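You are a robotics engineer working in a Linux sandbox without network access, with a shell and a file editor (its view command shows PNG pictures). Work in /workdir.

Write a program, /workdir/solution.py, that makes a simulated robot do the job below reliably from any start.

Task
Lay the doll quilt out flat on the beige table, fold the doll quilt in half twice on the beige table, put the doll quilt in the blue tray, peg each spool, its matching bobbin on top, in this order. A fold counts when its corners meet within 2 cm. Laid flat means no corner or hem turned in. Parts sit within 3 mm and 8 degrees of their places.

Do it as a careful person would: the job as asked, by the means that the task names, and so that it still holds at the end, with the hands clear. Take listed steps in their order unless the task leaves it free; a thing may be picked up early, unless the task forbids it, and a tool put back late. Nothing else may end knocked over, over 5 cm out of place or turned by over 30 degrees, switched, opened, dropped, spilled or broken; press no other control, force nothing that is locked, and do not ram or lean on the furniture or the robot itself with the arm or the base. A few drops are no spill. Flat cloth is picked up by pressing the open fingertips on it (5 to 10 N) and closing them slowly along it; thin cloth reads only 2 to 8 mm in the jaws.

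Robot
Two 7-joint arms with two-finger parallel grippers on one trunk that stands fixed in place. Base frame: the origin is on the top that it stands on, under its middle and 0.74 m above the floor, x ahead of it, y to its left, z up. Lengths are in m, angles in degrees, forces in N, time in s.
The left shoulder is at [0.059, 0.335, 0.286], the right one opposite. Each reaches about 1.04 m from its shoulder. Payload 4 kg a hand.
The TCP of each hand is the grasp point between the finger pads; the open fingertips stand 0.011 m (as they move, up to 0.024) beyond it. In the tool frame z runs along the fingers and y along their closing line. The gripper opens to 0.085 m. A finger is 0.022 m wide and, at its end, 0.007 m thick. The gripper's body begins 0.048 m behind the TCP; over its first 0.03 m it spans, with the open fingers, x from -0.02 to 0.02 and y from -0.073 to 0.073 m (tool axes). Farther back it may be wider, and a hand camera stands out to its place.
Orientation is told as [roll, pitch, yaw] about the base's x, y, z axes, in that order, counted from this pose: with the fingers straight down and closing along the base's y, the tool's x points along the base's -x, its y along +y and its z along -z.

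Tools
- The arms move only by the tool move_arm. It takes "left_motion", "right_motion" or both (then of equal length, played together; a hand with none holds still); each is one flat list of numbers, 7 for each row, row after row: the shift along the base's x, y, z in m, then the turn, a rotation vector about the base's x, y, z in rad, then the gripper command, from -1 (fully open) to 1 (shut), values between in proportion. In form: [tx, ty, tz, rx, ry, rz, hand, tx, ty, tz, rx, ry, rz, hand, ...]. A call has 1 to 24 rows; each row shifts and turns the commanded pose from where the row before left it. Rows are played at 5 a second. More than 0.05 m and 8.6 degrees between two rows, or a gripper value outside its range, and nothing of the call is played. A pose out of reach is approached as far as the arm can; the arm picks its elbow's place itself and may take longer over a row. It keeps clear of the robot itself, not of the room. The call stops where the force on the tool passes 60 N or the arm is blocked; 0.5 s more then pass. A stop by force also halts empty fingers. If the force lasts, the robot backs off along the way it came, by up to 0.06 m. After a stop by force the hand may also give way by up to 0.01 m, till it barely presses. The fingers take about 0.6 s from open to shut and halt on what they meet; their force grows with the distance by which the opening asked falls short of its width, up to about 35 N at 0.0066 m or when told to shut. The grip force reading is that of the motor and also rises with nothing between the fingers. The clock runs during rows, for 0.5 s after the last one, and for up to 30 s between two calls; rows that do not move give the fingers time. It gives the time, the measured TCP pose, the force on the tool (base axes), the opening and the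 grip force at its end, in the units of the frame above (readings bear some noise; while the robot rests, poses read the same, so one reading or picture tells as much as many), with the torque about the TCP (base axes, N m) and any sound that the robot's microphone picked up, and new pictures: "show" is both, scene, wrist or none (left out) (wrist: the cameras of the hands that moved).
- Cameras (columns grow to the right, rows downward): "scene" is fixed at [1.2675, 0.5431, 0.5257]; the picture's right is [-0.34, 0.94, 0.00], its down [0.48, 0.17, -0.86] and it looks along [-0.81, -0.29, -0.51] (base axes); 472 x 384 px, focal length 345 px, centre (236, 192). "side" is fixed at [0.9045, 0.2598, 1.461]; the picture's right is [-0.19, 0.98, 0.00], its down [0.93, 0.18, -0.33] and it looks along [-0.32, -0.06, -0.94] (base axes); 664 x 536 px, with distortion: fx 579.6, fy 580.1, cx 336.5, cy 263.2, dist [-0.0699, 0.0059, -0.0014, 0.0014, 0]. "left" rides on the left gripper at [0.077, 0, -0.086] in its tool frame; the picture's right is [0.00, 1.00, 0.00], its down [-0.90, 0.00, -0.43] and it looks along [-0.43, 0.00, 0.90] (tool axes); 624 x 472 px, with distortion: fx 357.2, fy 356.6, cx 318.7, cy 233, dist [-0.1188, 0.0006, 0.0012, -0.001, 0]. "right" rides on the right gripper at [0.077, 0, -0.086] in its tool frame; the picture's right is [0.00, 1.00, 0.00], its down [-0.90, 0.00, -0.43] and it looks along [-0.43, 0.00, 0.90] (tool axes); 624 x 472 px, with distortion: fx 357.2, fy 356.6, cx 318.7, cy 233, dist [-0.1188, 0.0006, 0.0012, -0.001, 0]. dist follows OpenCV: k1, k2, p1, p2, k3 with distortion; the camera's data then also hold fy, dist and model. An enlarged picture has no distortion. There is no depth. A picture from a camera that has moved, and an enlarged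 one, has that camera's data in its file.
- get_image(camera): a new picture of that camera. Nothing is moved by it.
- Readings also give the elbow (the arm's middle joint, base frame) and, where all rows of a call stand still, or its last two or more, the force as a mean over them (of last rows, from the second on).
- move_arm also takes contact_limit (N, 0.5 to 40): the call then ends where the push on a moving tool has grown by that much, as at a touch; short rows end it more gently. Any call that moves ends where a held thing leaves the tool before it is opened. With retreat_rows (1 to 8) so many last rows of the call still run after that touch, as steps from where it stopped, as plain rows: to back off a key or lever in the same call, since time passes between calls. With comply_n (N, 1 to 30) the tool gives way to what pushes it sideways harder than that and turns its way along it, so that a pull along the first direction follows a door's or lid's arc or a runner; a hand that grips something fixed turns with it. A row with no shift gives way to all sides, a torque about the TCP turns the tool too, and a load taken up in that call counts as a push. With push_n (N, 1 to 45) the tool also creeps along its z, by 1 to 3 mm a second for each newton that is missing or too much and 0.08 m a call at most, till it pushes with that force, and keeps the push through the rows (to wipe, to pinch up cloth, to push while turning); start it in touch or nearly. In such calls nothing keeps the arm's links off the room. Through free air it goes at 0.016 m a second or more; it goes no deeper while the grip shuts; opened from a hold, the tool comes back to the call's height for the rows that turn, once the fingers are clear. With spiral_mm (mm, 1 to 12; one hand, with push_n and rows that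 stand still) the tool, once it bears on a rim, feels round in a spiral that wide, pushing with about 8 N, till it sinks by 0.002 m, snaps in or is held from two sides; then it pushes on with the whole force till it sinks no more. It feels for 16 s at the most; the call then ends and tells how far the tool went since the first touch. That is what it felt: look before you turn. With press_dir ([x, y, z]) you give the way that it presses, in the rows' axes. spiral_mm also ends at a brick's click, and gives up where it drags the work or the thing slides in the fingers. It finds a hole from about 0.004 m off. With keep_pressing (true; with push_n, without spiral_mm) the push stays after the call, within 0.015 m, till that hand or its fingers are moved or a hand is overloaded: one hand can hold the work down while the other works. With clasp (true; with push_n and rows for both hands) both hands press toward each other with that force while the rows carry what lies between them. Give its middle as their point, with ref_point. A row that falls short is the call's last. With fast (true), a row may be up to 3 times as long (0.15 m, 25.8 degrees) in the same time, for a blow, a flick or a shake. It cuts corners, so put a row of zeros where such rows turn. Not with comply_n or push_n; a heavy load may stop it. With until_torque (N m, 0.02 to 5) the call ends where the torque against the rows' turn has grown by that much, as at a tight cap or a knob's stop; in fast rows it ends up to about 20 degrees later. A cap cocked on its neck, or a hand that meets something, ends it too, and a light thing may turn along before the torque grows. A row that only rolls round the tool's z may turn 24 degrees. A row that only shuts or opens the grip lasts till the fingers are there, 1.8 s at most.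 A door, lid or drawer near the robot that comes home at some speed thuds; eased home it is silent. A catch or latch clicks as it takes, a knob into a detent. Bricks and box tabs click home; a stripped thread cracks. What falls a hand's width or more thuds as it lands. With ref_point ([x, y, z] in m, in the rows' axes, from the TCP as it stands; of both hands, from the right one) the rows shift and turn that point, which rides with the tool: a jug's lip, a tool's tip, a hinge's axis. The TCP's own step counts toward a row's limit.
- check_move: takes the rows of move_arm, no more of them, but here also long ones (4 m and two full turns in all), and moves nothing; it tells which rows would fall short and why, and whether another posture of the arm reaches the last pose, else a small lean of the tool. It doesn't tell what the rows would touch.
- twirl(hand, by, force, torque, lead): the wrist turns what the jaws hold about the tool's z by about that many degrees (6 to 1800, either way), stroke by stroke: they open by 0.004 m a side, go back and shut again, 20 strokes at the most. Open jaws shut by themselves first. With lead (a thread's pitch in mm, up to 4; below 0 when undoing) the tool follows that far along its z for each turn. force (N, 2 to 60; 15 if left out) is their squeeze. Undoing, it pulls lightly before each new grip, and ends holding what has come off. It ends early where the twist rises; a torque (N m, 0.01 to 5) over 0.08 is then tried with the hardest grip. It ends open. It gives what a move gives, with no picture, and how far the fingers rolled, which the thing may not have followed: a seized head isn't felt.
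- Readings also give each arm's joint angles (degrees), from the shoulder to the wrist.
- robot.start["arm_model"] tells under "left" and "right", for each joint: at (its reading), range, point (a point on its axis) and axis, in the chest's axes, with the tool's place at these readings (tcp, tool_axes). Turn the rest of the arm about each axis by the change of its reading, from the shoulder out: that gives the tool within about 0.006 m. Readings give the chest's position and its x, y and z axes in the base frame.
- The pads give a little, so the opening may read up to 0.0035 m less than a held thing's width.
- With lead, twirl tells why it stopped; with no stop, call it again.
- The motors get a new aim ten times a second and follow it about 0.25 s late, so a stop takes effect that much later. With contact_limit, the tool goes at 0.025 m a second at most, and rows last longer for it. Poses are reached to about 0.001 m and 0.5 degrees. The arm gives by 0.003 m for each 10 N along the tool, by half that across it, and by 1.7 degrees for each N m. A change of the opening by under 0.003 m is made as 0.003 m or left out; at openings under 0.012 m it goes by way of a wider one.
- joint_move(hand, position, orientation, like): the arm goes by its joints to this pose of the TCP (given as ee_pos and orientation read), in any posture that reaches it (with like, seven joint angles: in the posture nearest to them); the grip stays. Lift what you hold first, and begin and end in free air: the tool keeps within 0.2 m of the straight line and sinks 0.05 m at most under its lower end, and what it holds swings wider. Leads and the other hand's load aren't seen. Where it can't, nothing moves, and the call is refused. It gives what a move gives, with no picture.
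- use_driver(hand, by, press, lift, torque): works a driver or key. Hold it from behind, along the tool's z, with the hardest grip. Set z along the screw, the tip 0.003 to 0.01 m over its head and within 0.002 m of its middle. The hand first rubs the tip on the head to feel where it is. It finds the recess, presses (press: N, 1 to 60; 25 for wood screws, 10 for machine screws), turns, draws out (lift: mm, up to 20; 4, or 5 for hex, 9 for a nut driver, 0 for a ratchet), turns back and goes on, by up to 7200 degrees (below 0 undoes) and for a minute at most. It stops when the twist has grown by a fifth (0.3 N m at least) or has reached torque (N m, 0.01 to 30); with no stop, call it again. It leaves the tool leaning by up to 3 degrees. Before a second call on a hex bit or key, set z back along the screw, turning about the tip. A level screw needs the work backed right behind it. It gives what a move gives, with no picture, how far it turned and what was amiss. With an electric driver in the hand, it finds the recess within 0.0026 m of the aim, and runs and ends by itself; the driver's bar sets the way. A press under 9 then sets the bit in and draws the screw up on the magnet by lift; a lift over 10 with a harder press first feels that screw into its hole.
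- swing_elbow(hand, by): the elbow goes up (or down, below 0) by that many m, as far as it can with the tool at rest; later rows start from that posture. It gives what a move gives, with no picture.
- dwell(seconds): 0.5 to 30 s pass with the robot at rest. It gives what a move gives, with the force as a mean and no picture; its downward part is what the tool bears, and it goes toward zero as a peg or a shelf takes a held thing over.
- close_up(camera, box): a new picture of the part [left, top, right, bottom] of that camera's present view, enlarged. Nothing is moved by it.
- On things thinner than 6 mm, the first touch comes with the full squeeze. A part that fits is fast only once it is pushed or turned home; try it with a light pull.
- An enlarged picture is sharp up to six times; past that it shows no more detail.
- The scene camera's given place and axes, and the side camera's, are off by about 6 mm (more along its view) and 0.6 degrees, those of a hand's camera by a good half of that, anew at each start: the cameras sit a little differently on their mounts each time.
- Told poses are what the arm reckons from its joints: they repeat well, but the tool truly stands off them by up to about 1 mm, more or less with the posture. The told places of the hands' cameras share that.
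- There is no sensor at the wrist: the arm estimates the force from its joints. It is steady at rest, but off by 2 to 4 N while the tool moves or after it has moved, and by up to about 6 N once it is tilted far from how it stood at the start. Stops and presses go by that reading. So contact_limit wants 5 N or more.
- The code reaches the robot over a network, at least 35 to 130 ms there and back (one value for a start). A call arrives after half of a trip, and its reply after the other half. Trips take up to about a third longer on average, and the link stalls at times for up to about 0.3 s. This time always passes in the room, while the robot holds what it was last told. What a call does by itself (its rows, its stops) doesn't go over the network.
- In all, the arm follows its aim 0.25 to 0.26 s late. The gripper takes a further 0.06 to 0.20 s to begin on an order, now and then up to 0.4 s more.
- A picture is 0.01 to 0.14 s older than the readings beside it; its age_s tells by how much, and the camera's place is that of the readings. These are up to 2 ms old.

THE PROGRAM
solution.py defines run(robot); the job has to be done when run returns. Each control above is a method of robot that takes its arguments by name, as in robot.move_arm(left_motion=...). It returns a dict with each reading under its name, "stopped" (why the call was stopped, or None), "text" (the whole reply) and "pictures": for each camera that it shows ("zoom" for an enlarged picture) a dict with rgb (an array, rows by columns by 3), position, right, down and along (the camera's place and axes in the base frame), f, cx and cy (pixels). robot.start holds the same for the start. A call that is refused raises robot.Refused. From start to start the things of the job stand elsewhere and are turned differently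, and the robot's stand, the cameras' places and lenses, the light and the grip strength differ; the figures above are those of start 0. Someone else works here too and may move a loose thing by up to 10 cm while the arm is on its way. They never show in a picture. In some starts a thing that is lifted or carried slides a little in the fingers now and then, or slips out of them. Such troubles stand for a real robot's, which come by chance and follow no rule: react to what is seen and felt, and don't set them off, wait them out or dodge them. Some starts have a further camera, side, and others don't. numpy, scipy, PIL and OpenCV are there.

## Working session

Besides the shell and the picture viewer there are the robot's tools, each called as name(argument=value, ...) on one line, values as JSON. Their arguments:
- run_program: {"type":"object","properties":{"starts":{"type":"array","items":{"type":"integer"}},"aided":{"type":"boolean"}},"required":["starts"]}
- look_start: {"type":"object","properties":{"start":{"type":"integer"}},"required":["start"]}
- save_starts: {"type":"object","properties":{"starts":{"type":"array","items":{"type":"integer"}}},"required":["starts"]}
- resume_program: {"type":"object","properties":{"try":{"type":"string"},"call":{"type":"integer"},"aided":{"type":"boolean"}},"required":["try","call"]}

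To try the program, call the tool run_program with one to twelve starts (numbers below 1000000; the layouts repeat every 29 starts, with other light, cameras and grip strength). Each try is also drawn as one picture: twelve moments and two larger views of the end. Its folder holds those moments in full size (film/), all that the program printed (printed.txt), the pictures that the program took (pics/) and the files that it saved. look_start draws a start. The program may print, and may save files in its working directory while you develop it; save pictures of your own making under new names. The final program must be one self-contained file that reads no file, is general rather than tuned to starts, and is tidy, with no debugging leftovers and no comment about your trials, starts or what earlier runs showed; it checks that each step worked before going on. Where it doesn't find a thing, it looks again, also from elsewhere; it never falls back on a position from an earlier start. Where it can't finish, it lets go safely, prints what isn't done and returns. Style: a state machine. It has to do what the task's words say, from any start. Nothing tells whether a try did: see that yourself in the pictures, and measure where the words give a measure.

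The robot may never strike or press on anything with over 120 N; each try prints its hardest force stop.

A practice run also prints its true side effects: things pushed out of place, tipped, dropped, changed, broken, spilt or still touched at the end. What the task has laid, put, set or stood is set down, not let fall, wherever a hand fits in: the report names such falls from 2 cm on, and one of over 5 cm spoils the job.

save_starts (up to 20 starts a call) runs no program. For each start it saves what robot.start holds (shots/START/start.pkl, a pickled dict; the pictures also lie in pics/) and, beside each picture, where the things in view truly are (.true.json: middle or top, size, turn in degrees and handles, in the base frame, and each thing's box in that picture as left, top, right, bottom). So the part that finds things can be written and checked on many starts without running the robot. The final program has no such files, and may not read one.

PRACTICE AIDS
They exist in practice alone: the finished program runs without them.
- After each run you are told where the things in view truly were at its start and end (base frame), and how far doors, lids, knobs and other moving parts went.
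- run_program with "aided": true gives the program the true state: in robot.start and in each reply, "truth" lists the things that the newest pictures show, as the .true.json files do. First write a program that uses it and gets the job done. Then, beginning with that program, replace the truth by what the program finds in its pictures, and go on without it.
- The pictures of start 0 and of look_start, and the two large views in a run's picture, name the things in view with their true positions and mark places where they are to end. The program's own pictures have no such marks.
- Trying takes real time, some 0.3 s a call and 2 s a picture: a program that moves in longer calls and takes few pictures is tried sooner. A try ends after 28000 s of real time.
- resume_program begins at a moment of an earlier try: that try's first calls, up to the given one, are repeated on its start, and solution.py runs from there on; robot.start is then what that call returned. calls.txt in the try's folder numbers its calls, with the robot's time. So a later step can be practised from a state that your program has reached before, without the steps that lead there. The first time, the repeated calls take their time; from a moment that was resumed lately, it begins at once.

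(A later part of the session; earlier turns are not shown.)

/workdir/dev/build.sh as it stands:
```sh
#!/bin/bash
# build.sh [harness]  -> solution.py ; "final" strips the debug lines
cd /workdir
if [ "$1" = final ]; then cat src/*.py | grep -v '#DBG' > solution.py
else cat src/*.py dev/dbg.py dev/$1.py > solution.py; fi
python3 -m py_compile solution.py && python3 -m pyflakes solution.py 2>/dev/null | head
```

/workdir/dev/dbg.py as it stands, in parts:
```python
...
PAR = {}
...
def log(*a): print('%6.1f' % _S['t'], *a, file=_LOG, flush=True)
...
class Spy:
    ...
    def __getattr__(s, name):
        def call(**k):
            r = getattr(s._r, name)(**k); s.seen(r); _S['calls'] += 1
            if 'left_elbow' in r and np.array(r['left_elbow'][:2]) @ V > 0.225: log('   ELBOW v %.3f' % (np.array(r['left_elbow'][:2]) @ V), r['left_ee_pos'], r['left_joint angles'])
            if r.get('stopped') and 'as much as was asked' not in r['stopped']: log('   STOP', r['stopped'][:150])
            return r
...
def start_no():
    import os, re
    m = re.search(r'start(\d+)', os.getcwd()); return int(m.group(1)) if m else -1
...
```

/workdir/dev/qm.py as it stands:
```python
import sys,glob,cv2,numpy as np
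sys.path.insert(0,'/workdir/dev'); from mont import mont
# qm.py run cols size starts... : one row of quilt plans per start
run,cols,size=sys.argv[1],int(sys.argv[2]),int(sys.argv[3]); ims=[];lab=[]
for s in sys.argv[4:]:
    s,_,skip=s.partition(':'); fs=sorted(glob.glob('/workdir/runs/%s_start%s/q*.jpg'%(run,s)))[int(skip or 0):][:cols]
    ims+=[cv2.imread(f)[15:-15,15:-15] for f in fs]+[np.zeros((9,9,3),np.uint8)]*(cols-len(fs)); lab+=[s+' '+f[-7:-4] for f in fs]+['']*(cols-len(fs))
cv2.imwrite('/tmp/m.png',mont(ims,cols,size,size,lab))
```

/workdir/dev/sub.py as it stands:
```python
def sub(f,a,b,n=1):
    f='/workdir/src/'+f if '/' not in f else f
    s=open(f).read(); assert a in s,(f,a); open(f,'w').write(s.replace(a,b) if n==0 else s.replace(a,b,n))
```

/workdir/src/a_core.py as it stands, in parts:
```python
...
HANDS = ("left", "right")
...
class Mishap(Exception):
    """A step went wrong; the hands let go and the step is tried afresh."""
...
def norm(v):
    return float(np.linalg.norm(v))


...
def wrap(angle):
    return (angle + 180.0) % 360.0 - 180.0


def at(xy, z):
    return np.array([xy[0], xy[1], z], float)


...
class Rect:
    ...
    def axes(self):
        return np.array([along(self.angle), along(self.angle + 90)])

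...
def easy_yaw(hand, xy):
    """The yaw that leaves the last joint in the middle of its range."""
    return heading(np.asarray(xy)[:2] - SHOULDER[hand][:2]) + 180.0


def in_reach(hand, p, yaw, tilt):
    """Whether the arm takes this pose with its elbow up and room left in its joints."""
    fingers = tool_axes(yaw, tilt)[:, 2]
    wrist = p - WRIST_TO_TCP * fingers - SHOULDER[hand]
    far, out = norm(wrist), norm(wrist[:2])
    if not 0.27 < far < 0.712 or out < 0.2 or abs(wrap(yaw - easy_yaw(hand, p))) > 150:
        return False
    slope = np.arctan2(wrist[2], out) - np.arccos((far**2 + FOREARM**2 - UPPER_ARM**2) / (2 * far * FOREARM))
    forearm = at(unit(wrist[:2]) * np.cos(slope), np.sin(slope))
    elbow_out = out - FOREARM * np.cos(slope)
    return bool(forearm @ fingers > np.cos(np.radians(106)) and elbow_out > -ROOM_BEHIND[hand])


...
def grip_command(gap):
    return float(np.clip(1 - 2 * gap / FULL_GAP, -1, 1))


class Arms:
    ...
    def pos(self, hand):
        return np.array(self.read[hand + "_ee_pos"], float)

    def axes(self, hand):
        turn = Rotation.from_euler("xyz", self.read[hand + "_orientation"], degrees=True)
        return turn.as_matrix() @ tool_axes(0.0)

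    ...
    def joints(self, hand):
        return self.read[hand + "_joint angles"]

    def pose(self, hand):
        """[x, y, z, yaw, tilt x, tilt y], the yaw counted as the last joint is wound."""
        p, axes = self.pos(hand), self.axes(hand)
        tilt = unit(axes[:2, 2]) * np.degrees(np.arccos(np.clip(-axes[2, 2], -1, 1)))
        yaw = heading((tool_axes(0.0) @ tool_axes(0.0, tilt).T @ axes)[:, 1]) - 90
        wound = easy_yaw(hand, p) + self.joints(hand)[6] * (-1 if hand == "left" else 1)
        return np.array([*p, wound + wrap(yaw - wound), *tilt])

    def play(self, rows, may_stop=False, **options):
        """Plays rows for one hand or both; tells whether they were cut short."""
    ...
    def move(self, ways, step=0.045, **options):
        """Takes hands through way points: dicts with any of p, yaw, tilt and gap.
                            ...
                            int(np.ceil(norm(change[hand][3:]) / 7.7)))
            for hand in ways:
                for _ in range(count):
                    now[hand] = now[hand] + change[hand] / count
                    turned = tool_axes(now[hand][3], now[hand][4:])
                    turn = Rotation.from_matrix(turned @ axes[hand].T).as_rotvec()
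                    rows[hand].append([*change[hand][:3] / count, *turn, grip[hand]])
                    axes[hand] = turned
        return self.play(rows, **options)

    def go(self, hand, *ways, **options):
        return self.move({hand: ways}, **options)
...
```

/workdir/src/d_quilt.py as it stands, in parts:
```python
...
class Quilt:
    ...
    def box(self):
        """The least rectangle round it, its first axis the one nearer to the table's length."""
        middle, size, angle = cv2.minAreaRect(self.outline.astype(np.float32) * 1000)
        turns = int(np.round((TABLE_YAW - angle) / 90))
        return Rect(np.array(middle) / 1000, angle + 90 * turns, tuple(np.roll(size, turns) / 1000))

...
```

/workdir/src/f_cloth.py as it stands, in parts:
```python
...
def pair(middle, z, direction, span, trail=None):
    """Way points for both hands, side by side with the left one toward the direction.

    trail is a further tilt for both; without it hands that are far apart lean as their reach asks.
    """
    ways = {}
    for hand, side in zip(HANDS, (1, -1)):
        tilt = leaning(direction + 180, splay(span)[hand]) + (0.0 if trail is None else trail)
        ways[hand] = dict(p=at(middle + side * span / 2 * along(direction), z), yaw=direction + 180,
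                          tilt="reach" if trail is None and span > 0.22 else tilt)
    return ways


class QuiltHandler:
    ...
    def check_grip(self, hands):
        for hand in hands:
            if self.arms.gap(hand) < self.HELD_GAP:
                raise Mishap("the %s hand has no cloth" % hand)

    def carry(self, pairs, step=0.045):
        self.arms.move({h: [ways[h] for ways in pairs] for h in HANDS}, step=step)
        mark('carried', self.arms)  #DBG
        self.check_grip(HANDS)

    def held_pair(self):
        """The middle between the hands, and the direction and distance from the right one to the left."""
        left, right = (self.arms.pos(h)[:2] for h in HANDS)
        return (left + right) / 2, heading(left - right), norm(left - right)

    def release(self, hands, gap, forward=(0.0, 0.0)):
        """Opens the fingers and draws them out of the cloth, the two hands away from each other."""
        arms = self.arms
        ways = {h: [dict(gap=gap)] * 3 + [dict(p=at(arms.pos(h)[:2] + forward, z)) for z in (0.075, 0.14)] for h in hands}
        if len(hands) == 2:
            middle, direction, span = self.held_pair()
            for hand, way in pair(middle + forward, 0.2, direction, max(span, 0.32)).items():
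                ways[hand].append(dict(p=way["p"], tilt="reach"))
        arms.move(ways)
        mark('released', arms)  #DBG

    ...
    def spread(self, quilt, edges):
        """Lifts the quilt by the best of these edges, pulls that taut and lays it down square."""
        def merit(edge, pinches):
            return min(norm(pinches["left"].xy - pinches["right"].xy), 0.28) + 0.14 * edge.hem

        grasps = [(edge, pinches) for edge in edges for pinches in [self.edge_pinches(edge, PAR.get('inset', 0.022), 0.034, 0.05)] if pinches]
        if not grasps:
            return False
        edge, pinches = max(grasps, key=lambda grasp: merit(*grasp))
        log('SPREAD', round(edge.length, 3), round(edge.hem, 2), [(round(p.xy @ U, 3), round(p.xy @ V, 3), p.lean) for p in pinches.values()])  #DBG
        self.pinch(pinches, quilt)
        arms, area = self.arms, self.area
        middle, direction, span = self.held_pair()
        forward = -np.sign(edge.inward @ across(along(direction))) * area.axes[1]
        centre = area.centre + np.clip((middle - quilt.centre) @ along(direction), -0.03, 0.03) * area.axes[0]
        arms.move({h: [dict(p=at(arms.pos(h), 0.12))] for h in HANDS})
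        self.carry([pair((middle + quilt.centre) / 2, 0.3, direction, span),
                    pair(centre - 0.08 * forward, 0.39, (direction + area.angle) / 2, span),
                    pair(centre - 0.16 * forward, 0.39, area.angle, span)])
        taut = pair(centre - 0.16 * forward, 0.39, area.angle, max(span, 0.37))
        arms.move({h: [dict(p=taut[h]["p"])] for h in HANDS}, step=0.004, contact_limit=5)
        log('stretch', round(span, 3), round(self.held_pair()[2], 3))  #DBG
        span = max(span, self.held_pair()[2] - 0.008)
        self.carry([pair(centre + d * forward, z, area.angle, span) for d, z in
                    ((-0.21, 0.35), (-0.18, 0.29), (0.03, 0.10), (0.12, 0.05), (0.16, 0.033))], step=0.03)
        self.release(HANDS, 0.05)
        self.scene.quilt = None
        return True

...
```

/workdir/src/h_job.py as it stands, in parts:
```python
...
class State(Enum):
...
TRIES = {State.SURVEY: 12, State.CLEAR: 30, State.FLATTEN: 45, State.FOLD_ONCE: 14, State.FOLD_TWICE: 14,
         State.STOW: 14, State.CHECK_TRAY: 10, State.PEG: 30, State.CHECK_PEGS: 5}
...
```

```bash
cd /workdir; cat > /tmp/e.py <<'EOF'
exec(open('dev/sub.py').read())
sub('src/a_core.py',"abs(wrap(yaw - easy_yaw(hand, p))) > 150","abs(wrap(yaw - easy_yaw(hand, p))) > 163")
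sub('src/a_core.py',"""        return self.play(rows, **options)

    def go(""","""        stopped = self.play(rows, **options)
        for hand in ways:
            if not stopped and not options.get("may_stop") and norm(self.pos(hand) - now[hand][:3]) > 0.02:
                log('   SHORT', hand, self.pos(hand), now[hand].round(3), self.joints(hand), self.read['text'][:400])  #DBG
                raise Mishap("the %s hand falls short" % hand)
        return stopped

    def go(""")
sub('src/f_cloth.py','''tilt="reach" if trail is None and span > 0.22 else tilt)''','''tilt="reach" if trail is None and (span > 0.22 or z > 0.26) else tilt)''')
sub('src/f_cloth.py',"without it hands that are far apart lean as their reach asks.","without it hands that are high up or far apart lean as their reach asks.")
sub('src/f_cloth.py','''        span = max(span, self.held_pair()[2] - 0.008)
''','''        self.check_grip(HANDS)
        span = max(span, self.held_pair()[2] - 0.008)
''')
sub('src/f_cloth.py','''(0.03, 0.10), (0.12, 0.05), (0.16, 0.033))], step=0.03)
''','''(0.03, 0.10), (0.145, 0.07), (0.11, 0.033))], step=0.03)
        if PAR.get('rel', 1):
            arms.move({h: [dict(p=at(arms.pos(h), 0.015))] for h in HANDS}, step=0.005, contact_limit=5)
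            arms.play({h: [[*(0.045 * forward + outward * 0.004 * area.axes[0]) / 4, 0, 0, 0, 0, grip]
                           for grip in np.linspace(1, grip_command(0.05), 5)[1:]] for h, outward in zip(HANDS, (1, -1))}, push_n=5)
''')
sub('src/f_cloth.py','''        middle, direction, span = self.held_pair()
        centre, angle, forward = self.area.centre, self.area.angle, -self.area.axes[1]
''','''        middle, direction, span = self.held_pair()
        centre, angle, forward = self.area.centre, self.area.angle, -self.area.axes[1]
        log('fold2', box.size, box.angle, [(h, p.lean, self.arms.pos(h) @ np.c_[at(U, 0), at(V, 0)], self.arms.pose(h)[3:].round(1)) for h, p in pinches.items()])  #DBG
''')
sub('dev/dbg.py',"if r.get('stopped') and 'as much as was asked' not in r['stopped']","if r.get('stopped') and 'as much as was asked' not in r['stopped'] or 0")
EOF
python3 /tmp/e.py; cat > dev/r_all.py <<'EOF'

def run(robot):
    TRIES.update({State.FLATTEN: 14, State.FOLD_ONCE: 2, State.FOLD_TWICE: 2, State.STOW: 2, State.PEG: 7})
    PAR.update(rel=start_no() % 2, tol=0.03)
    go(robot)
EOF
dev/build.sh r_all
```

```text
(no output)
```

run_program(starts=[1,2,4,6,7,8,10,11,13,18,21,23], aided=true)

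```text
start 1: the program ran to its end; ended at 490 s after 230 calls; force stops 0; side effects: none; picture: runs/028_start1/film.png
truly, at the start (base frame, m): doll quilt middle [0.49, 0.496, 0.022], its own corners [[0.538, 0.517, 0.001], [0.542, 0.433, 0.001], [0.38, 0.54, 0.001], [0.505, 0.637, 0.002]], 27% lying open; beige table top [0.172, 0.082, 0.0], turned 45.0 degrees; basket top [0.22, -0.191, 0.004], turned 35.0 degrees; peg stand middle [0.665, 0.346, 0.042], turned 39.0 degrees; teal quilting spool middle [0.917, 0.311, 0.022], turned 156.0 degrees; teal bobbin middle [0.698, 0.194, 0.014], turned 106.0 degrees; orange quilting spool middle [0.767, 0.275, 0.03], turned 52.0 degrees; orange bobbin middle [0.783, 0.209, 0.014], turned 52.0 degrees; blue tray middle [0.22, -0.191, 0.02], turned 35.0 degrees
truly, at the end (base frame, m): doll quilt middle [0.479, 0.079, 0.005], its own corners [[0.353, -0.113, 0.018], [0.421, 0.137, 0.005], [0.656, 0.235, 0.008], [0.404, 0.17, 0.001]], 40% lying open; beige table top [0.172, 0.082, 0.0], turned 45.0 degrees; basket top [0.22, -0.191, 0.004], turned 35.0 degrees; peg stand middle [0.665, 0.346, 0.042], turned 39.0 degrees; teal quilting spool middle [0.917, 0.311, 0.022], turned 156.0 degrees; teal bobbin middle [0.698, 0.194, 0.014], turned 106.0 degrees; orange quilting spool middle [0.767, 0.275, 0.03], turned 52.0 degrees; orange bobbin middle [0.783, 0.209, 0.014], turned 52.0 degrees; blue tray middle [0.22, -0.191, 0.02], turned 35.0 degrees
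Not done: lay the quilt out flat; fold the quilt in half; fold the quilt in half again; put the quilt in the tray; see that the quilt lies folded in the tray; peg the spools and bobbins; see that the spools and bobbins sit on their pegs

start 2: the program ran to its end; ended at 458 s after 201 calls; force stops 0; side effects: none; picture: runs/028_start2/film.png
truly, at the start (base frame, m): doll quilt middle [0.535, 0.447, 0.016], its own corners [[0.569, 0.455, 0.006], [0.591, 0.393, 0.001], [0.407, 0.473, 0.008], [0.51, 0.605, 0.002]], 31% lying open; beige table top [0.172, 0.082, 0.0], turned 45.0 degrees; basket top [0.236, -0.164, 0.004], turned 22.0 degrees; peg stand middle [0.696, 0.374, 0.042], turned 57.0 degrees; teal quilting spool middle [0.895, 0.327, 0.022], turned -23.0 degrees; teal bobbin middle [0.633, 0.239, 0.006], turned -6.0 degrees; orange quilting spool middle [0.782, 0.276, 0.03], turned 39.0 degrees; orange bobbin middle [0.784, 0.207, 0.014], turned 39.0 degrees; blue tray middle [0.236, -0.164, 0.02], turned 22.0 degrees
truly, at the end (base frame, m): doll quilt middle [0.421, 0.037, 0.013], its own corners [[0.527, 0.116, 0.004], [0.422, -0.063, 0.013], [0.346, 0.194, 0.001], [0.419, -0.034, 0.001]], 30% lying open; beige table top [0.172, 0.082, 0.0], turned 45.0 degrees; basket top [0.236, -0.164, 0.004], turned 22.0 degrees; peg stand middle [0.696, 0.374, 0.042], turned 57.0 degrees; teal quilting spool middle [0.895, 0.327, 0.022], turned -23.0 degrees; teal bobbin middle [0.36, 0.71, 0.006], turned 54.0 degrees; orange quilting spool middle [0.782, 0.276, 0.03], turned 39.0 degrees; orange bobbin middle [0.784, 0.207, 0.014], turned 39.0 degrees; blue tray middle [0.236, -0.164, 0.02], turned 22.0 degrees
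lay the quilt out flat: the left hand has no cloth
Not done: lay the quilt out flat; fold the quilt in half; fold the quilt in half again; put the quilt in the tray; see that the quilt lies folded in the tray; peg the spools and bobbins; see that the spools and bobbins sit on their pegs

start 4: the program ran to its end; ended at 408 s after 194 calls; force stops 0; side effects: none; picture: runs/028_start4/film.png
truly, at the start (base frame, m): doll quilt middle [0.54, 0.442, 0.02], its own corners [[0.581, 0.455, 0.001], [0.582, 0.329, 0.001], [0.417, 0.462, 0.004], [0.532, 0.6, 0.001]], 31% lying open; beige table top [0.172, 0.082, 0.0], turned 45.0 degrees; basket top [0.224, -0.158, 0.004], turned 43.0 degrees; peg stand middle [0.658, 0.334, 0.042], turned 38.0 degrees; teal quilting spool middle [0.842, 0.289, 0.03], turned -169.0 degrees; teal bobbin middle [0.632, 0.051, 0.006], turned 83.0 degrees; orange quilting spool middle [0.773, 0.288, 0.03], turned 44.0 degrees; orange bobbin middle [0.781, 0.22, 0.014], turned 44.0 degrees; blue tray middle [0.224, -0.158, 0.02], turned 43.0 degrees
truly, at the end (base frame, m): doll quilt middle [0.366, 0.171, 0.009], its own corners [[0.192, 0.111, 0.001], [0.42, 0.341, 0.001], [0.561, 0.164, 0.001], [0.365, 0.018, 0.001]], 53% lying open; beige table top [0.172, 0.082, 0.0], turned 45.0 degrees; basket top [0.224, -0.158, 0.004], turned 43.0 degrees; peg stand middle [0.658, 0.334, 0.042], turned 38.0 degrees; teal quilting spool middle [0.842, 0.289, 0.03], turned -169.0 degrees; teal bobbin middle [0.361, 0.708, 0.006], turned 160.0 degrees; orange quilting spool middle [0.773, 0.288, 0.03], turned 44.0 degrees; orange bobbin middle [0.781, 0.22, 0.014], turned 44.0 degrees; blue tray middle [0.224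, -0.158, 0.02], turned 43.0 degrees
lay the quilt out flat: the quilt has moved
lay the quilt out flat: the quilt has moved
lay the quilt out flat: the left hand has no cloth
Not done: lay the quilt out flat; fold the quilt in half; fold the quilt in half again; put the quilt in the tray; see that the quilt lies folded in the tray; peg the spools and bobbins; see that the spools and bobbins sit on their pegs

start 6: the program ran to its end; ended at 404 s after 199 calls; force stops 0; side effects: none; picture: runs/028_start6/film.png
truly, at the start (base frame, m): doll quilt middle [0.589, 0.515, 0.021], its own corners [[0.622, 0.528, 0.001], [0.616, 0.432, 0.001], [0.449, 0.504, 0.001], [0.593, 0.672, 0.001]], 30% lying open; beige table top [0.172, 0.082, 0.0], turned 45.0 degrees; basket top [0.228, -0.183, 0.004], turned 59.0 degrees; peg stand middle [0.653, 0.353, 0.042], turned 42.0 degrees; teal quilting spool middle [0.755, 0.406, 0.022], turned -101.0 degrees; teal bobbin middle [0.497, 0.252, 0.006], turned 105.0 degrees; orange quilting spool middle [0.779, 0.289, 0.03], turned 45.0 degrees; orange bobbin middle [0.787, 0.221, 0.014], turned 45.0 degrees; blue tray middle [0.228, -0.183, 0.02], turned 59.0 degrees
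truly, at the end (base frame, m): doll quilt middle [0.417, 0.185, 0.002], its own corners [[0.402, -0.035, 0.001], [0.638, 0.188, 0.006], [0.456, 0.378, 0.008], [0.224, 0.157, 0.002]], 77% lying open; beige table top [0.172, 0.082, 0.0], turned 45.0 degrees; basket top [0.228, -0.183, 0.004], turned 59.0 degrees; peg stand middle [0.653, 0.353, 0.042], turned 42.0 degrees; teal quilting spool middle [0.755, 0.406, 0.022], turned -101.0 degrees; teal bobbin middle [0.359, 0.711, 0.006], turned 166.0 degrees; orange quilting spool middle [0.779, 0.289, 0.03], turned 45.0 degrees; orange bobbin middle [0.787, 0.221, 0.014], turned 45.0 degrees; blue tray middle [0.228, -0.183, 0.02], turned 59.0 degrees
lay the quilt out flat: the left hand has no cloth
lay the quilt out flat: the left hand has no cloth
lay the quilt out flat: the left hand has no cloth
lay the quilt out flat: the left hand has no cloth
Not done: lay the quilt out flat; fold the quilt in half; fold the quilt in half again; put the quilt in the tray; see that the quilt lies folded in the tray; peg the spools and bobbins; see that the spools and bobbins sit on their pegs

start 7: the program ran to its end; ended at 344 s after 170 calls; force stops 0; side effects: none; picture: runs/028_start7/film.png
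truly, at the start (base frame, m): doll quilt middle [0.512, 0.44, 0.022], its own corners [[0.539, 0.43, 0.005], [0.549, 0.35, 0.001], [0.412, 0.477, 0.001], [0.537, 0.59, 0.001]], 28% lying open; beige table top [0.172, 0.082, 0.0], turned 45.0 degrees; basket top [0.238, -0.106, 0.004], turned 60.0 degrees; peg stand middle [0.673, 0.329, 0.042], turned 56.0 degrees; teal quilting spool middle [0.821, 0.175, 0.022], turned -26.0 degrees; teal bobbin middle [0.678, 0.473, 0.006], turned -171.0 degrees; orange quilting spool middle [0.779, 0.289, 0.03], turned 45.0 degrees; orange bobbin middle [0.787, 0.221, 0.014], turned 45.0 degrees; blue tray middle [0.238, -0.106, 0.02], turned 60.0 degrees
truly, at the end (base frame, m): doll quilt middle [0.472, 0.129, 0.001], its own corners [[0.712, 0.132, 0.001], [0.472, -0.079, 0.001], [0.237, 0.13, 0.002], [0.47, 0.363, 0.001]], 100% lying open; beige table top [0.172, 0.082, 0.0], turned 45.0 degrees; basket top [0.238, -0.106, 0.004], turned 60.0 degrees; peg stand middle [0.673, 0.329, 0.042], turned 56.0 degrees; teal quilting spool middle [0.821, 0.175, 0.022], turned -26.0 degrees; teal bobbin middle [0.678, 0.473, 0.006], turned -171.0 degrees; orange quilting spool middle [0.779, 0.289, 0.03], turned 45.0 degrees; orange bobbin middle [0.787, 0.221, 0.014], turned 45.0 degrees; blue tray middle [0.238, -0.106, 0.02], turned 60.0 degrees
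lay the quilt out flat: the left hand falls short
lay the quilt out flat: the right hand falls short
lay the quilt out flat: the right hand falls short
Not done: lay the quilt out flat; fold the quilt in half; fold the quilt in half again; put the quilt in the tray; see that the quilt lies folded in the tray; peg the spools and bobbins; see that the spools and bobbins sit on their pegs

start 8: the program ran to its end; ended at 436 s after 209 calls; force stops 0; side effects: none; picture: runs/028_start8/film.png
truly, at the start (base frame, m): doll quilt middle [0.585, 0.492, 0.021], its own corners [[0.631, 0.51, 0.001], [0.637, 0.38, 0.005], [0.462, 0.483, 0.001], [0.531, 0.645, 0.002]], 29% lying open; beige table top [0.172, 0.082, 0.0], turned 45.0 degrees; basket top [0.227, -0.147, 0.004], turned 41.0 degrees; peg stand middle [0.653, 0.343, 0.042], turned 30.0 degrees; teal quilting spool middle [0.733, 0.193, 0.03], turned -8.0 degrees; teal bobbin middle [0.64, 0.072, 0.006], turned 116.0 degrees; orange quilting spool middle [0.778, 0.298, 0.03], turned 45.0 degrees; orange bobbin middle [0.787, 0.23, 0.014], turned 45.0 degrees; blue tray middle [0.227, -0.147, 0.02], turned 41.0 degrees
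truly, at the end (base frame, m): doll quilt middle [0.417, 0.187, 0.002], its own corners [[0.231, 0.142, 0.015], [0.442, 0.384, 0.002], [0.642, 0.2, 0.001], [0.411, -0.038, 0.001]], 79% lying open; beige table top [0.172, 0.082, 0.0], turned 45.0 degrees; basket top [0.227, -0.147, 0.004], turned 41.0 degrees; peg stand middle [0.653, 0.343, 0.042], turned 30.0 degrees; teal quilting spool middle [0.733, 0.193, 0.03], turned -8.0 degrees; teal bobbin middle [0.568, 0.324, 0.01], turned 80.0 degrees; orange quilting spool middle [0.778, 0.298, 0.03], turned 45.0 degrees; orange bobbin middle [0.787, 0.23, 0.014], turned 45.0 degrees; blue tray middle [0.227, -0.147, 0.02], turned 41.0 degrees
clear the work area: the teal bobbin isn't in the hand
lay the quilt out flat: the left hand has no cloth
lay the quilt out flat: the left hand has no cloth
Not done: lay the quilt out flat; fold the quilt in half; fold the quilt in half again; put the quilt in the tray; see that the quilt lies folded in the tray; peg the spools and bobbins; see that the spools and bobbins sit on their pegs

start 10: the program ran to its end; ended at 470 s after 202 calls; force stops 0; side effects: none; picture: runs/028_start10/film.png
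truly, at the start (base frame, m): doll quilt middle [0.511, 0.469, 0.02], its own corners [[0.557, 0.476, 0.001], [0.53, 0.386, 0.001], [0.4, 0.525, 0.001], [0.517, 0.623, 0.002]], 26% lying open; beige table top [0.172, 0.082, 0.0], turned 45.0 degrees; basket top [0.199, -0.154, 0.004], turned 40.0 degrees; peg stand middle [0.635, 0.337, 0.042], turned 38.0 degrees; teal quilting spool middle [0.738, 0.18, 0.03], turned 142.0 degrees; teal bobbin middle [0.718, 0.247, 0.014], turned 46.0 degrees; orange quilting spool middle [0.774, 0.284, 0.03], turned 40.0 degrees; orange bobbin middle [0.777, 0.215, 0.014], turned 40.0 degrees; blue tray middle [0.199, -0.154, 0.02], turned 40.0 degrees
truly, at the end (base frame, m): doll quilt middle [0.401, 0.183, 0.005], its own corners [[0.405, -0.044, 0.001], [0.613, 0.205, 0.014], [0.451, 0.365, 0.001], [0.217, 0.145, 0.001]], 77% lying open; beige table top [0.172, 0.082, 0.0], turned 45.0 degrees; basket top [0.199, -0.154, 0.004], turned 40.0 degrees; peg stand middle [0.635, 0.337, 0.042], turned 38.0 degrees; teal quilting spool middle [0.738, 0.18, 0.03], turned 142.0 degrees; teal bobbin middle [0.718, 0.247, 0.014], turned 46.0 degrees; orange quilting spool middle [0.774, 0.284, 0.03], turned 40.0 degrees; orange bobbin middle [0.777, 0.215, 0.014], turned 40.0 degrees; blue tray middle [0.199, -0.154, 0.02], turned 40.0 degrees
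Not done: lay the quilt out flat; fold the quilt in half; fold the quilt in half again; put the quilt in the tray; see that the quilt lies folded in the tray; peg the spools and bobbins; see that the spools and bobbins sit on their pegs

start 11: the program ran to its end; ended at 506 s after 199 calls; force stops 1, the hardest at 60 N; side effects: dq basket was pushed out of place; picture: runs/028_start11/film.png
truly, at the start (base frame, m): doll quilt middle [0.497, 0.504, 0.02], its own corners [[0.552, 0.491, 0.001], [0.49, 0.424, 0.001], [0.424, 0.609, 0.001], [0.573, 0.637, 0.003]], 29% lying open; beige table top [0.172, 0.082, 0.0], turned 45.0 degrees; basket top [0.238, -0.13, 0.004], turned 66.0 degrees; peg stand middle [0.672, 0.348, 0.042], turned 30.0 degrees; teal quilting spool middle [0.513, 0.243, 0.022], turned -133.0 degrees; teal bobbin middle [0.888, 0.345, 0.006], turned 36.0 degrees; orange quilting spool middle [0.779, 0.289, 0.03], turned 45.0 degrees; orange bobbin middle [0.787, 0.221, 0.014], turned 45.0 degrees; blue tray middle [0.238, -0.13, 0.02], turned 66.0 degrees
truly, at the end (base frame, m): doll quilt middle [0.414, 0.32, 0.032], its own corners [[0.465, 0.233, 0.005], [0.299, 0.325, 0.014], [0.29, 0.316, 0.005], [0.458, 0.272, 0.011]], 17% lying open; beige table top [0.172, 0.082, 0.0], turned 45.0 degrees; basket top [0.401, 0.218, 0.004], turned 87.0 degrees; peg stand middle [0.672, 0.348, 0.042], turned 30.0 degrees; teal quilting spool middle [0.358, 0.71, 0.022], turned -71.0 degrees; teal bobbin middle [0.888, 0.345, 0.006], turned 36.0 degrees; orange quilting spool middle [0.779, 0.289, 0.03], turned 45.0 degrees; orange bobbin middle [0.787, 0.221, 0.014], turned 45.0 degrees; blue tray middle [0.401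, 0.218, 0.02], turned 87.0 degrees
put the quilt in the tray: stopped in row 20 (left hand): the arm was blocked (hand on the other arm); the commanded pose is now the measured one
lay the quilt out flat: the left hand falls short
lay the quilt out flat: the quilt has moved
lay the quilt out flat: the quilt has moved
lay the quilt out flat: the quilt has moved
lay the quilt out flat: the quilt has moved
lay the quilt out flat: the quilt has moved
lay the quilt out flat: the quilt has moved
Not done: lay the quilt out flat; fold the quilt in half; fold the quilt in half again; put the quilt in the tray; see that the quilt lies folded in the tray; peg the spools and bobbins; see that the spools and bobbins sit on their pegs

start 13: the program ran to its end; ended at 414 s after 201 calls; force stops 0; side effects: none; picture: runs/028_start13/film.png
truly, at the start (base frame, m): doll quilt middle [0.503, 0.514, 0.017], its own corners [[0.537, 0.526, 0.001], [0.531, 0.442, 0.001], [0.372, 0.6, 0.001], [0.54, 0.656, 0.001]], 28% lying open; beige table top [0.172, 0.082, 0.0], turned 45.0 degrees; basket top [0.206, -0.147, 0.004], turned 24.0 degrees; peg stand middle [0.668, 0.347, 0.042], turned 54.0 degrees; teal quilting spool middle [0.77, 0.444, 0.022], turned -152.0 degrees; teal bobbin middle [0.769, 0.169, 0.014], turned 176.0 degrees; orange quilting spool middle [0.779, 0.284, 0.03], turned 45.0 degrees; orange bobbin middle [0.787, 0.217, 0.014], turned 45.0 degrees; blue tray middle [0.206, -0.147, 0.02], turned 24.0 degrees
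truly, at the end (base frame, m): doll quilt middle [0.424, 0.166, 0.001], its own corners [[0.427, 0.401, 0.006], [0.2, 0.169, 0.014], [0.419, -0.071, 0.001], [0.631, 0.163, 0.001]], 97% lying open; beige table top [0.172, 0.082, 0.0], turned 45.0 degrees; basket top [0.206, -0.147, 0.004], turned 24.0 degrees; peg stand middle [0.668, 0.347, 0.042], turned 54.0 degrees; teal quilting spool middle [0.77, 0.444, 0.022], turned -152.0 degrees; teal bobbin middle [0.769, 0.169, 0.014], turned 176.0 degrees; orange quilting spool middle [0.779, 0.284, 0.03], turned 45.0 degrees; orange bobbin middle [0.787, 0.217, 0.014], turned 45.0 degrees; blue tray middle [0.206, -0.147, 0.02], turned 24.0 degrees
lay the quilt out flat: stopped in row 3 (right hand): the held thing left the tool; the commanded pose is now the measured one
Not done: lay the quilt out flat; fold the quilt in half; fold the quilt in half again; put the quilt in the tray; see that the quilt lies folded in the tray; peg the spools and bobbins; see that the spools and bobbins sit on their pegs

start 18: the program ran to its end; ended at 419 s after 192 calls; force stops 0; side effects: none; picture: runs/028_start18/film.png
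truly, at the start (base frame, m): doll quilt middle [0.553, 0.446, 0.021], its own corners [[0.593, 0.469, 0.001], [0.584, 0.377, 0.001], [0.448, 0.509, 0.003], [0.599, 0.592, 0.002]], 29% lying open; beige table top [0.172, 0.082, 0.0], turned 45.0 degrees; basket top [0.236, -0.192, 0.004], turned 39.0 degrees; peg stand middle [0.682, 0.361, 0.042], turned 35.0 degrees; teal quilting spool middle [0.782, 0.363, 0.013], turned -161.0 degrees; teal bobbin middle [0.755, 0.162, 0.014], turned -110.0 degrees; orange quilting spool middle [0.782, 0.283, 0.03], turned 40.0 degrees; orange bobbin middle [0.784, 0.215, 0.014], turned 40.0 degrees; blue tray middle [0.236, -0.192, 0.02], turned 39.0 degrees
truly, at the end (base frame, m): doll quilt middle [0.433, 0.043, 0.007], its own corners [[0.555, 0.085, 0.001], [0.527, 0.044, 0.005], [0.523, -0.026, 0.001], [0.464, 0.145, 0.001]], 29% lying open; beige table top [0.172, 0.082, 0.0], turned 45.0 degrees; basket top [0.236, -0.192, 0.004], turned 39.0 degrees; peg stand middle [0.682, 0.361, 0.042], turned 35.0 degrees; teal quilting spool middle [0.782, 0.363, 0.013], turned -161.0 degrees; teal bobbin middle [0.755, 0.162, 0.014], turned -110.0 degrees; orange quilting spool middle [0.782, 0.283, 0.03], turned 40.0 degrees; orange bobbin middle [0.784, 0.215, 0.014], turned 40.0 degrees; blue tray middle [0.236, -0.192, 0.02], turned 39.0 degrees
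lay the quilt out flat: the left hand has no cloth
lay the quilt out flat: the left hand has no cloth
Not done: lay the quilt out flat; fold the quilt in half; fold the quilt in half again; put the quilt in the tray; see that the quilt lies folded in the tray; peg the spools and bobbins; see that the spools and bobbins sit on their pegs

start 21: the program ran to its end; ended at 497 s after 240 calls; force stops 0; side effects: none; picture: runs/028_start21/film.png
truly, at the start (base frame, m): doll quilt middle [0.564, 0.502, 0.02], its own corners [[0.619, 0.502, 0.001], [0.565, 0.43, 0.001], [0.47, 0.591, 0.001], [0.628, 0.642, 0.001]], 28% lying open; beige table top [0.172, 0.082, 0.0], turned 45.0 degrees; basket top [0.276, -0.148, 0.004], turned 61.0 degrees; peg stand middle [0.671, 0.341, 0.042], turned 23.0 degrees; teal quilting spool middle [0.779, 0.136, 0.022], turned 115.0 degrees; teal bobbin middle [0.603, 0.099, 0.006], turned 50.0 degrees; orange quilting spool middle [0.779, 0.289, 0.03], turned 45.0 degrees; orange bobbin middle [0.787, 0.221, 0.014], turned 45.0 degrees; blue tray middle [0.276, -0.148, 0.02], turned 61.0 degrees
truly, at the end (base frame, m): doll quilt middle [0.411, 0.092, 0.009], its own corners [[0.414, 0.282, 0.011], [0.401, 0.192, 0.011], [0.395, -0.049, 0.001], [0.445, 0.143, 0.011]], 30% lying open; beige table top [0.172, 0.082, 0.0], turned 45.0 degrees; basket top [0.276, -0.148, 0.004], turned 61.0 degrees; peg stand middle [0.69, 0.386, 0.042], turned 27.0 degrees; teal quilting spool middle [0.363, 0.709, 0.022], turned -149.0 degrees; teal bobbin middle [0.279, 0.629, 0.006], turned 126.0 degrees; orange quilting spool middle [0.779, 0.289, 0.03], turned 45.0 degrees; orange bobbin middle [0.787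, 0.221, 0.014], turned 45.0 degrees; blue tray middle [0.276, -0.148, 0.02], turned 61.0 degrees
lay the quilt out flat: stopped in row 3 (left hand): the held thing left the tool; the commanded pose is now the measured one
Not done: lay the quilt out flat; fold the quilt in half; fold the quilt in half again; put the quilt in the tray; see that the quilt lies folded in the tray; peg the spools and bobbins; see that the spools and bobbins sit on their pegs

start 23: the program ran to its end; ended at 369 s after 192 calls; force stops 0; side effects: none; picture: runs/028_start23/film.png
truly, at the start (base frame, m): doll quilt middle [0.528, 0.452, 0.019], its own corners [[0.562, 0.46, 0.001], [0.578, 0.383, 0.001], [0.394, 0.448, 0.001], [0.484, 0.609, 0.001]], 31% lying open; beige table top [0.172, 0.082, 0.0], turned 45.0 degrees; basket top [0.254, -0.142, 0.004], turned 28.0 degrees; peg stand middle [0.678, 0.351, 0.042], turned 36.0 degrees; teal quilting spool middle [0.473, 0.231, 0.022], turned -85.0 degrees; teal bobbin middle [0.759, 0.156, 0.01], turned 28.0 degrees; orange quilting spool middle [0.789, 0.306, 0.03], turned 41.0 degrees; orange bobbin middle [0.793, 0.238, 0.014], turned 41.0 degrees; blue tray middle [0.254, -0.142, 0.02], turned 28.0 degrees
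truly, at the end (base frame, m): doll quilt middle [0.463, 0.158, 0.003], its own corners [[0.467, 0.39, 0.001], [0.684, 0.165, 0.007], [0.442, -0.051, 0.001], [0.255, 0.151, 0.001]], 90% lying open; beige table top [0.172, 0.082, 0.0], turned 45.0 degrees; basket top [0.254, -0.142, 0.004], turned 28.0 degrees; peg stand middle [0.678, 0.351, 0.042], turned 36.0 degrees; teal quilting spool middle [0.359, 0.709, 0.022], turned -21.0 degrees; teal bobbin middle [0.759, 0.156, 0.01], turned 28.0 degrees; orange quilting spool middle [0.789, 0.306, 0.03], turned 41.0 degrees; orange bobbin middle [0.793, 0.238, 0.014], turned 41.0 degrees; blue tray middle [0.254, -0.142, 0.02], turned 28.0 degrees
Not done: lay the quilt out flat; fold the quilt in half; fold the quilt in half again; put the quilt in the tray; see that the quilt lies folded in the tray; peg the spools and bobbins; see that the spools and bobbins sit on their pegs
```

```bash
cd /workdir; dev/fl.sh 028
```

```text
028_start1: SURVEY@0 CLEAR@6 .26 D .34 D .35 L(.274,0.5) .48 L(.239,1.0) .63 L(.257,0.97) .63 L(.243,1.0) .67 L(.285,1.0) .88 S .97F FOLD_ONCE@130 FOLD_TWICE@138 .48 [340x166 14] STOW@150 .32 [254x206 195] .32 D .41 L(.302,1.0) .38 L(.331,0.51) .65 D .44 L(.384,0.43) 489.7 END real 1702 calls 230
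028_start10: SURVEY@0 CLEAR@6 .25 D .35 L(.268,0.79) .31 L(.276,0.11) .41 D .23 L(.238,0.32) .27 L(.302,0.01) .27 L(.229,0.7) .61 L(.284,1.0) .75 L(.328,1.0) .72 D .39 L(.355,0.28) .35 L(.295,0.8) .68 L(.285,0.95) .71 L(.316,1.0) 469.9 END real 1717 calls 202
028_start11: SURVEY@0 CLEAR@6 .26 D .39 L(.233,0.77) .58 L(.321,1.0) .74 L(.297,1.0) .85 S .97F FOLD_ONCE@97 FOLD_TWICE@105 .49 [342x168 11] STOW@117 .25 [174x176 25] <stopped in row 20 (left hand): the arm was blocked (hand on > .06 [74x115 72] .07 D .28 D <the left hand falls short> .10 D <the quilt has moved> .10 D <the quilt has moved> .09 D <the quilt has moved> .09 D <the quilt has moved> .09 D <the quilt has moved> .09 D <the quilt has moved> 505.7 END real 1533 calls 199
028_start13: SURVEY@0 CLEAR@6 .27 D .39 L(.271,0.91) .58 L(.325,1.0) <stopped in row 3 (right hand): the held thing left the tool;> .24 L(.273,0.21) .33 L(.261,0.91) .35 L(.325,0.75) .35 L(.323,0.84) .67 D .35 L(.282,0.9) .25 L(.296,0.92) .60 L(.297,1.0) .82 S .94 S .95 S 413.6 END real 1434 calls 201
028_start18: SURVEY@0 CLEAR@6 .29 D <the left hand has no cloth> .28 D .58 L(.281,1.0) .73 L(.294,1.0) .77 L(.322,1.0) .74 L(.324,1.0) .65 L(.328,1.0) .78 S .95 S .96 S .99F FOLD_ONCE@130 FOLD_TWICE@138 .49 [340x168 4] STOW@150 .26 [182x178 37] .26 D .29 D .28 D <the left hand has no cloth> 419.4 END real 1282 calls 192
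028_start2: SURVEY@0 CLEAR@6 .30 D .44 D .45 D .54 L(.311,0.95) <the left hand has no cloth> .53 L(.284,1.0) .76 L(.311,0.89) .77 L(.307,1.0) .76 L(.312,0.94) .77 L(.316,1.0) .76 D .29 L(.336,0.71) .27 L(.355,0.66) .30 L(.269,0.7) .33 D 458.4 END real 1537 calls 201
028_start21: SURVEY@0 CLEAR@6 .26 D .24 D .37 L(.235,0.94) .71 L(.294,0.86) .67 L(.26,1.0) .72 L(.277,0.93) .59 L(.248,1.0) .76 D .47 L(.225,1.0) .59 L(.283,0.03) .73 L(.32,1.0) .79 S .83 L(.333,1.0) <stopped in row 3 (left hand): the held thing left the tool; > .22 D 496.5 END real 1539 calls 240
028_start23: SURVEY@0 CLEAR@6 .30 D .45 L(.256,1.0) .87 L(.273,1.0) .93 S .98 S .98 L(.333,1.0) .93 S .96 S .98 S .99 L(.335,1.0) .83 S .98 S .99 S .98 L(.329,1.0) 368.8 END real 1088 calls 192
028_start4: SURVEY@0 CLEAR@6 .30 D <the quilt has moved> .30 D <the quilt has moved> .30 D <the left hand has no cloth> .31 D .50 L(.314,1.0) .39 L(.305,0.11) .33 D .35 L(.329,1.0) .29 L(.274,0.95) .61 L(.301,1.0) .71 L(.326,1.0) .75 L(.32,1.0) .73 D .41 L(.288,1.0) 407.8 END real 1268 calls 194
028_start6: SURVEY@0 CLEAR@6 .28 D .24 L(.272,0.74) .32 L(.263,0.87) .28 L(.278,0.77) .27 D .34 L(.298,1.0) .73 L(.328,1.0) .76 L(.326,1.0) <the left hand has no cloth> .71 L(.324,1.0) <the left hand has no cloth> .62 L(.324,1.0) <the left hand has no cloth> .62 L(.326,1.0) <the left hand has no cloth> .54 L(.319,1.0) .37 L(.308,1.0) .75 L(.328,1.0) 403.7 END real 1469 calls 199
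028_start7: SURVEY@0 CLEAR@6 .27 D .26 D .42 L(.309,1.0) <the left hand falls short> <the right hand falls short> <the right hand falls short> .34 L(.278,0.37) .50 L(.312,0.01) .41 L(.262,0.96) .79 S .94 S .95 S .96 L(.322,1.0) .83 S .97 S 343.6 END real 1128 calls 170
028_start8: SURVEY@0 CLEAR@6 <the teal bobbin isn't in the hand> .28 D .44 L(.244,0.2) .42 L(.229,1.0) .42 L(.289,0.66) .69 L(.309,1.0) .59 L(.306,1.0) .73 D .42 L(.315,0.29) <the left hand has no cloth> .40 L(.338,0.34) <the left hand has no cloth> .40 L(.336,0.21) .34 L(.251,1.0) .68 L(.308,0.97) .76 L(.334,1.0) .54 L(.325,1.0) 435.7 END real 1413 calls 209
```

```bash
cd /workdir; python3 dev/qm.py 028 9 220 2:4 6:5 10:6 18:2 23:2 21:3 4:5
```

```text
(no output)
```

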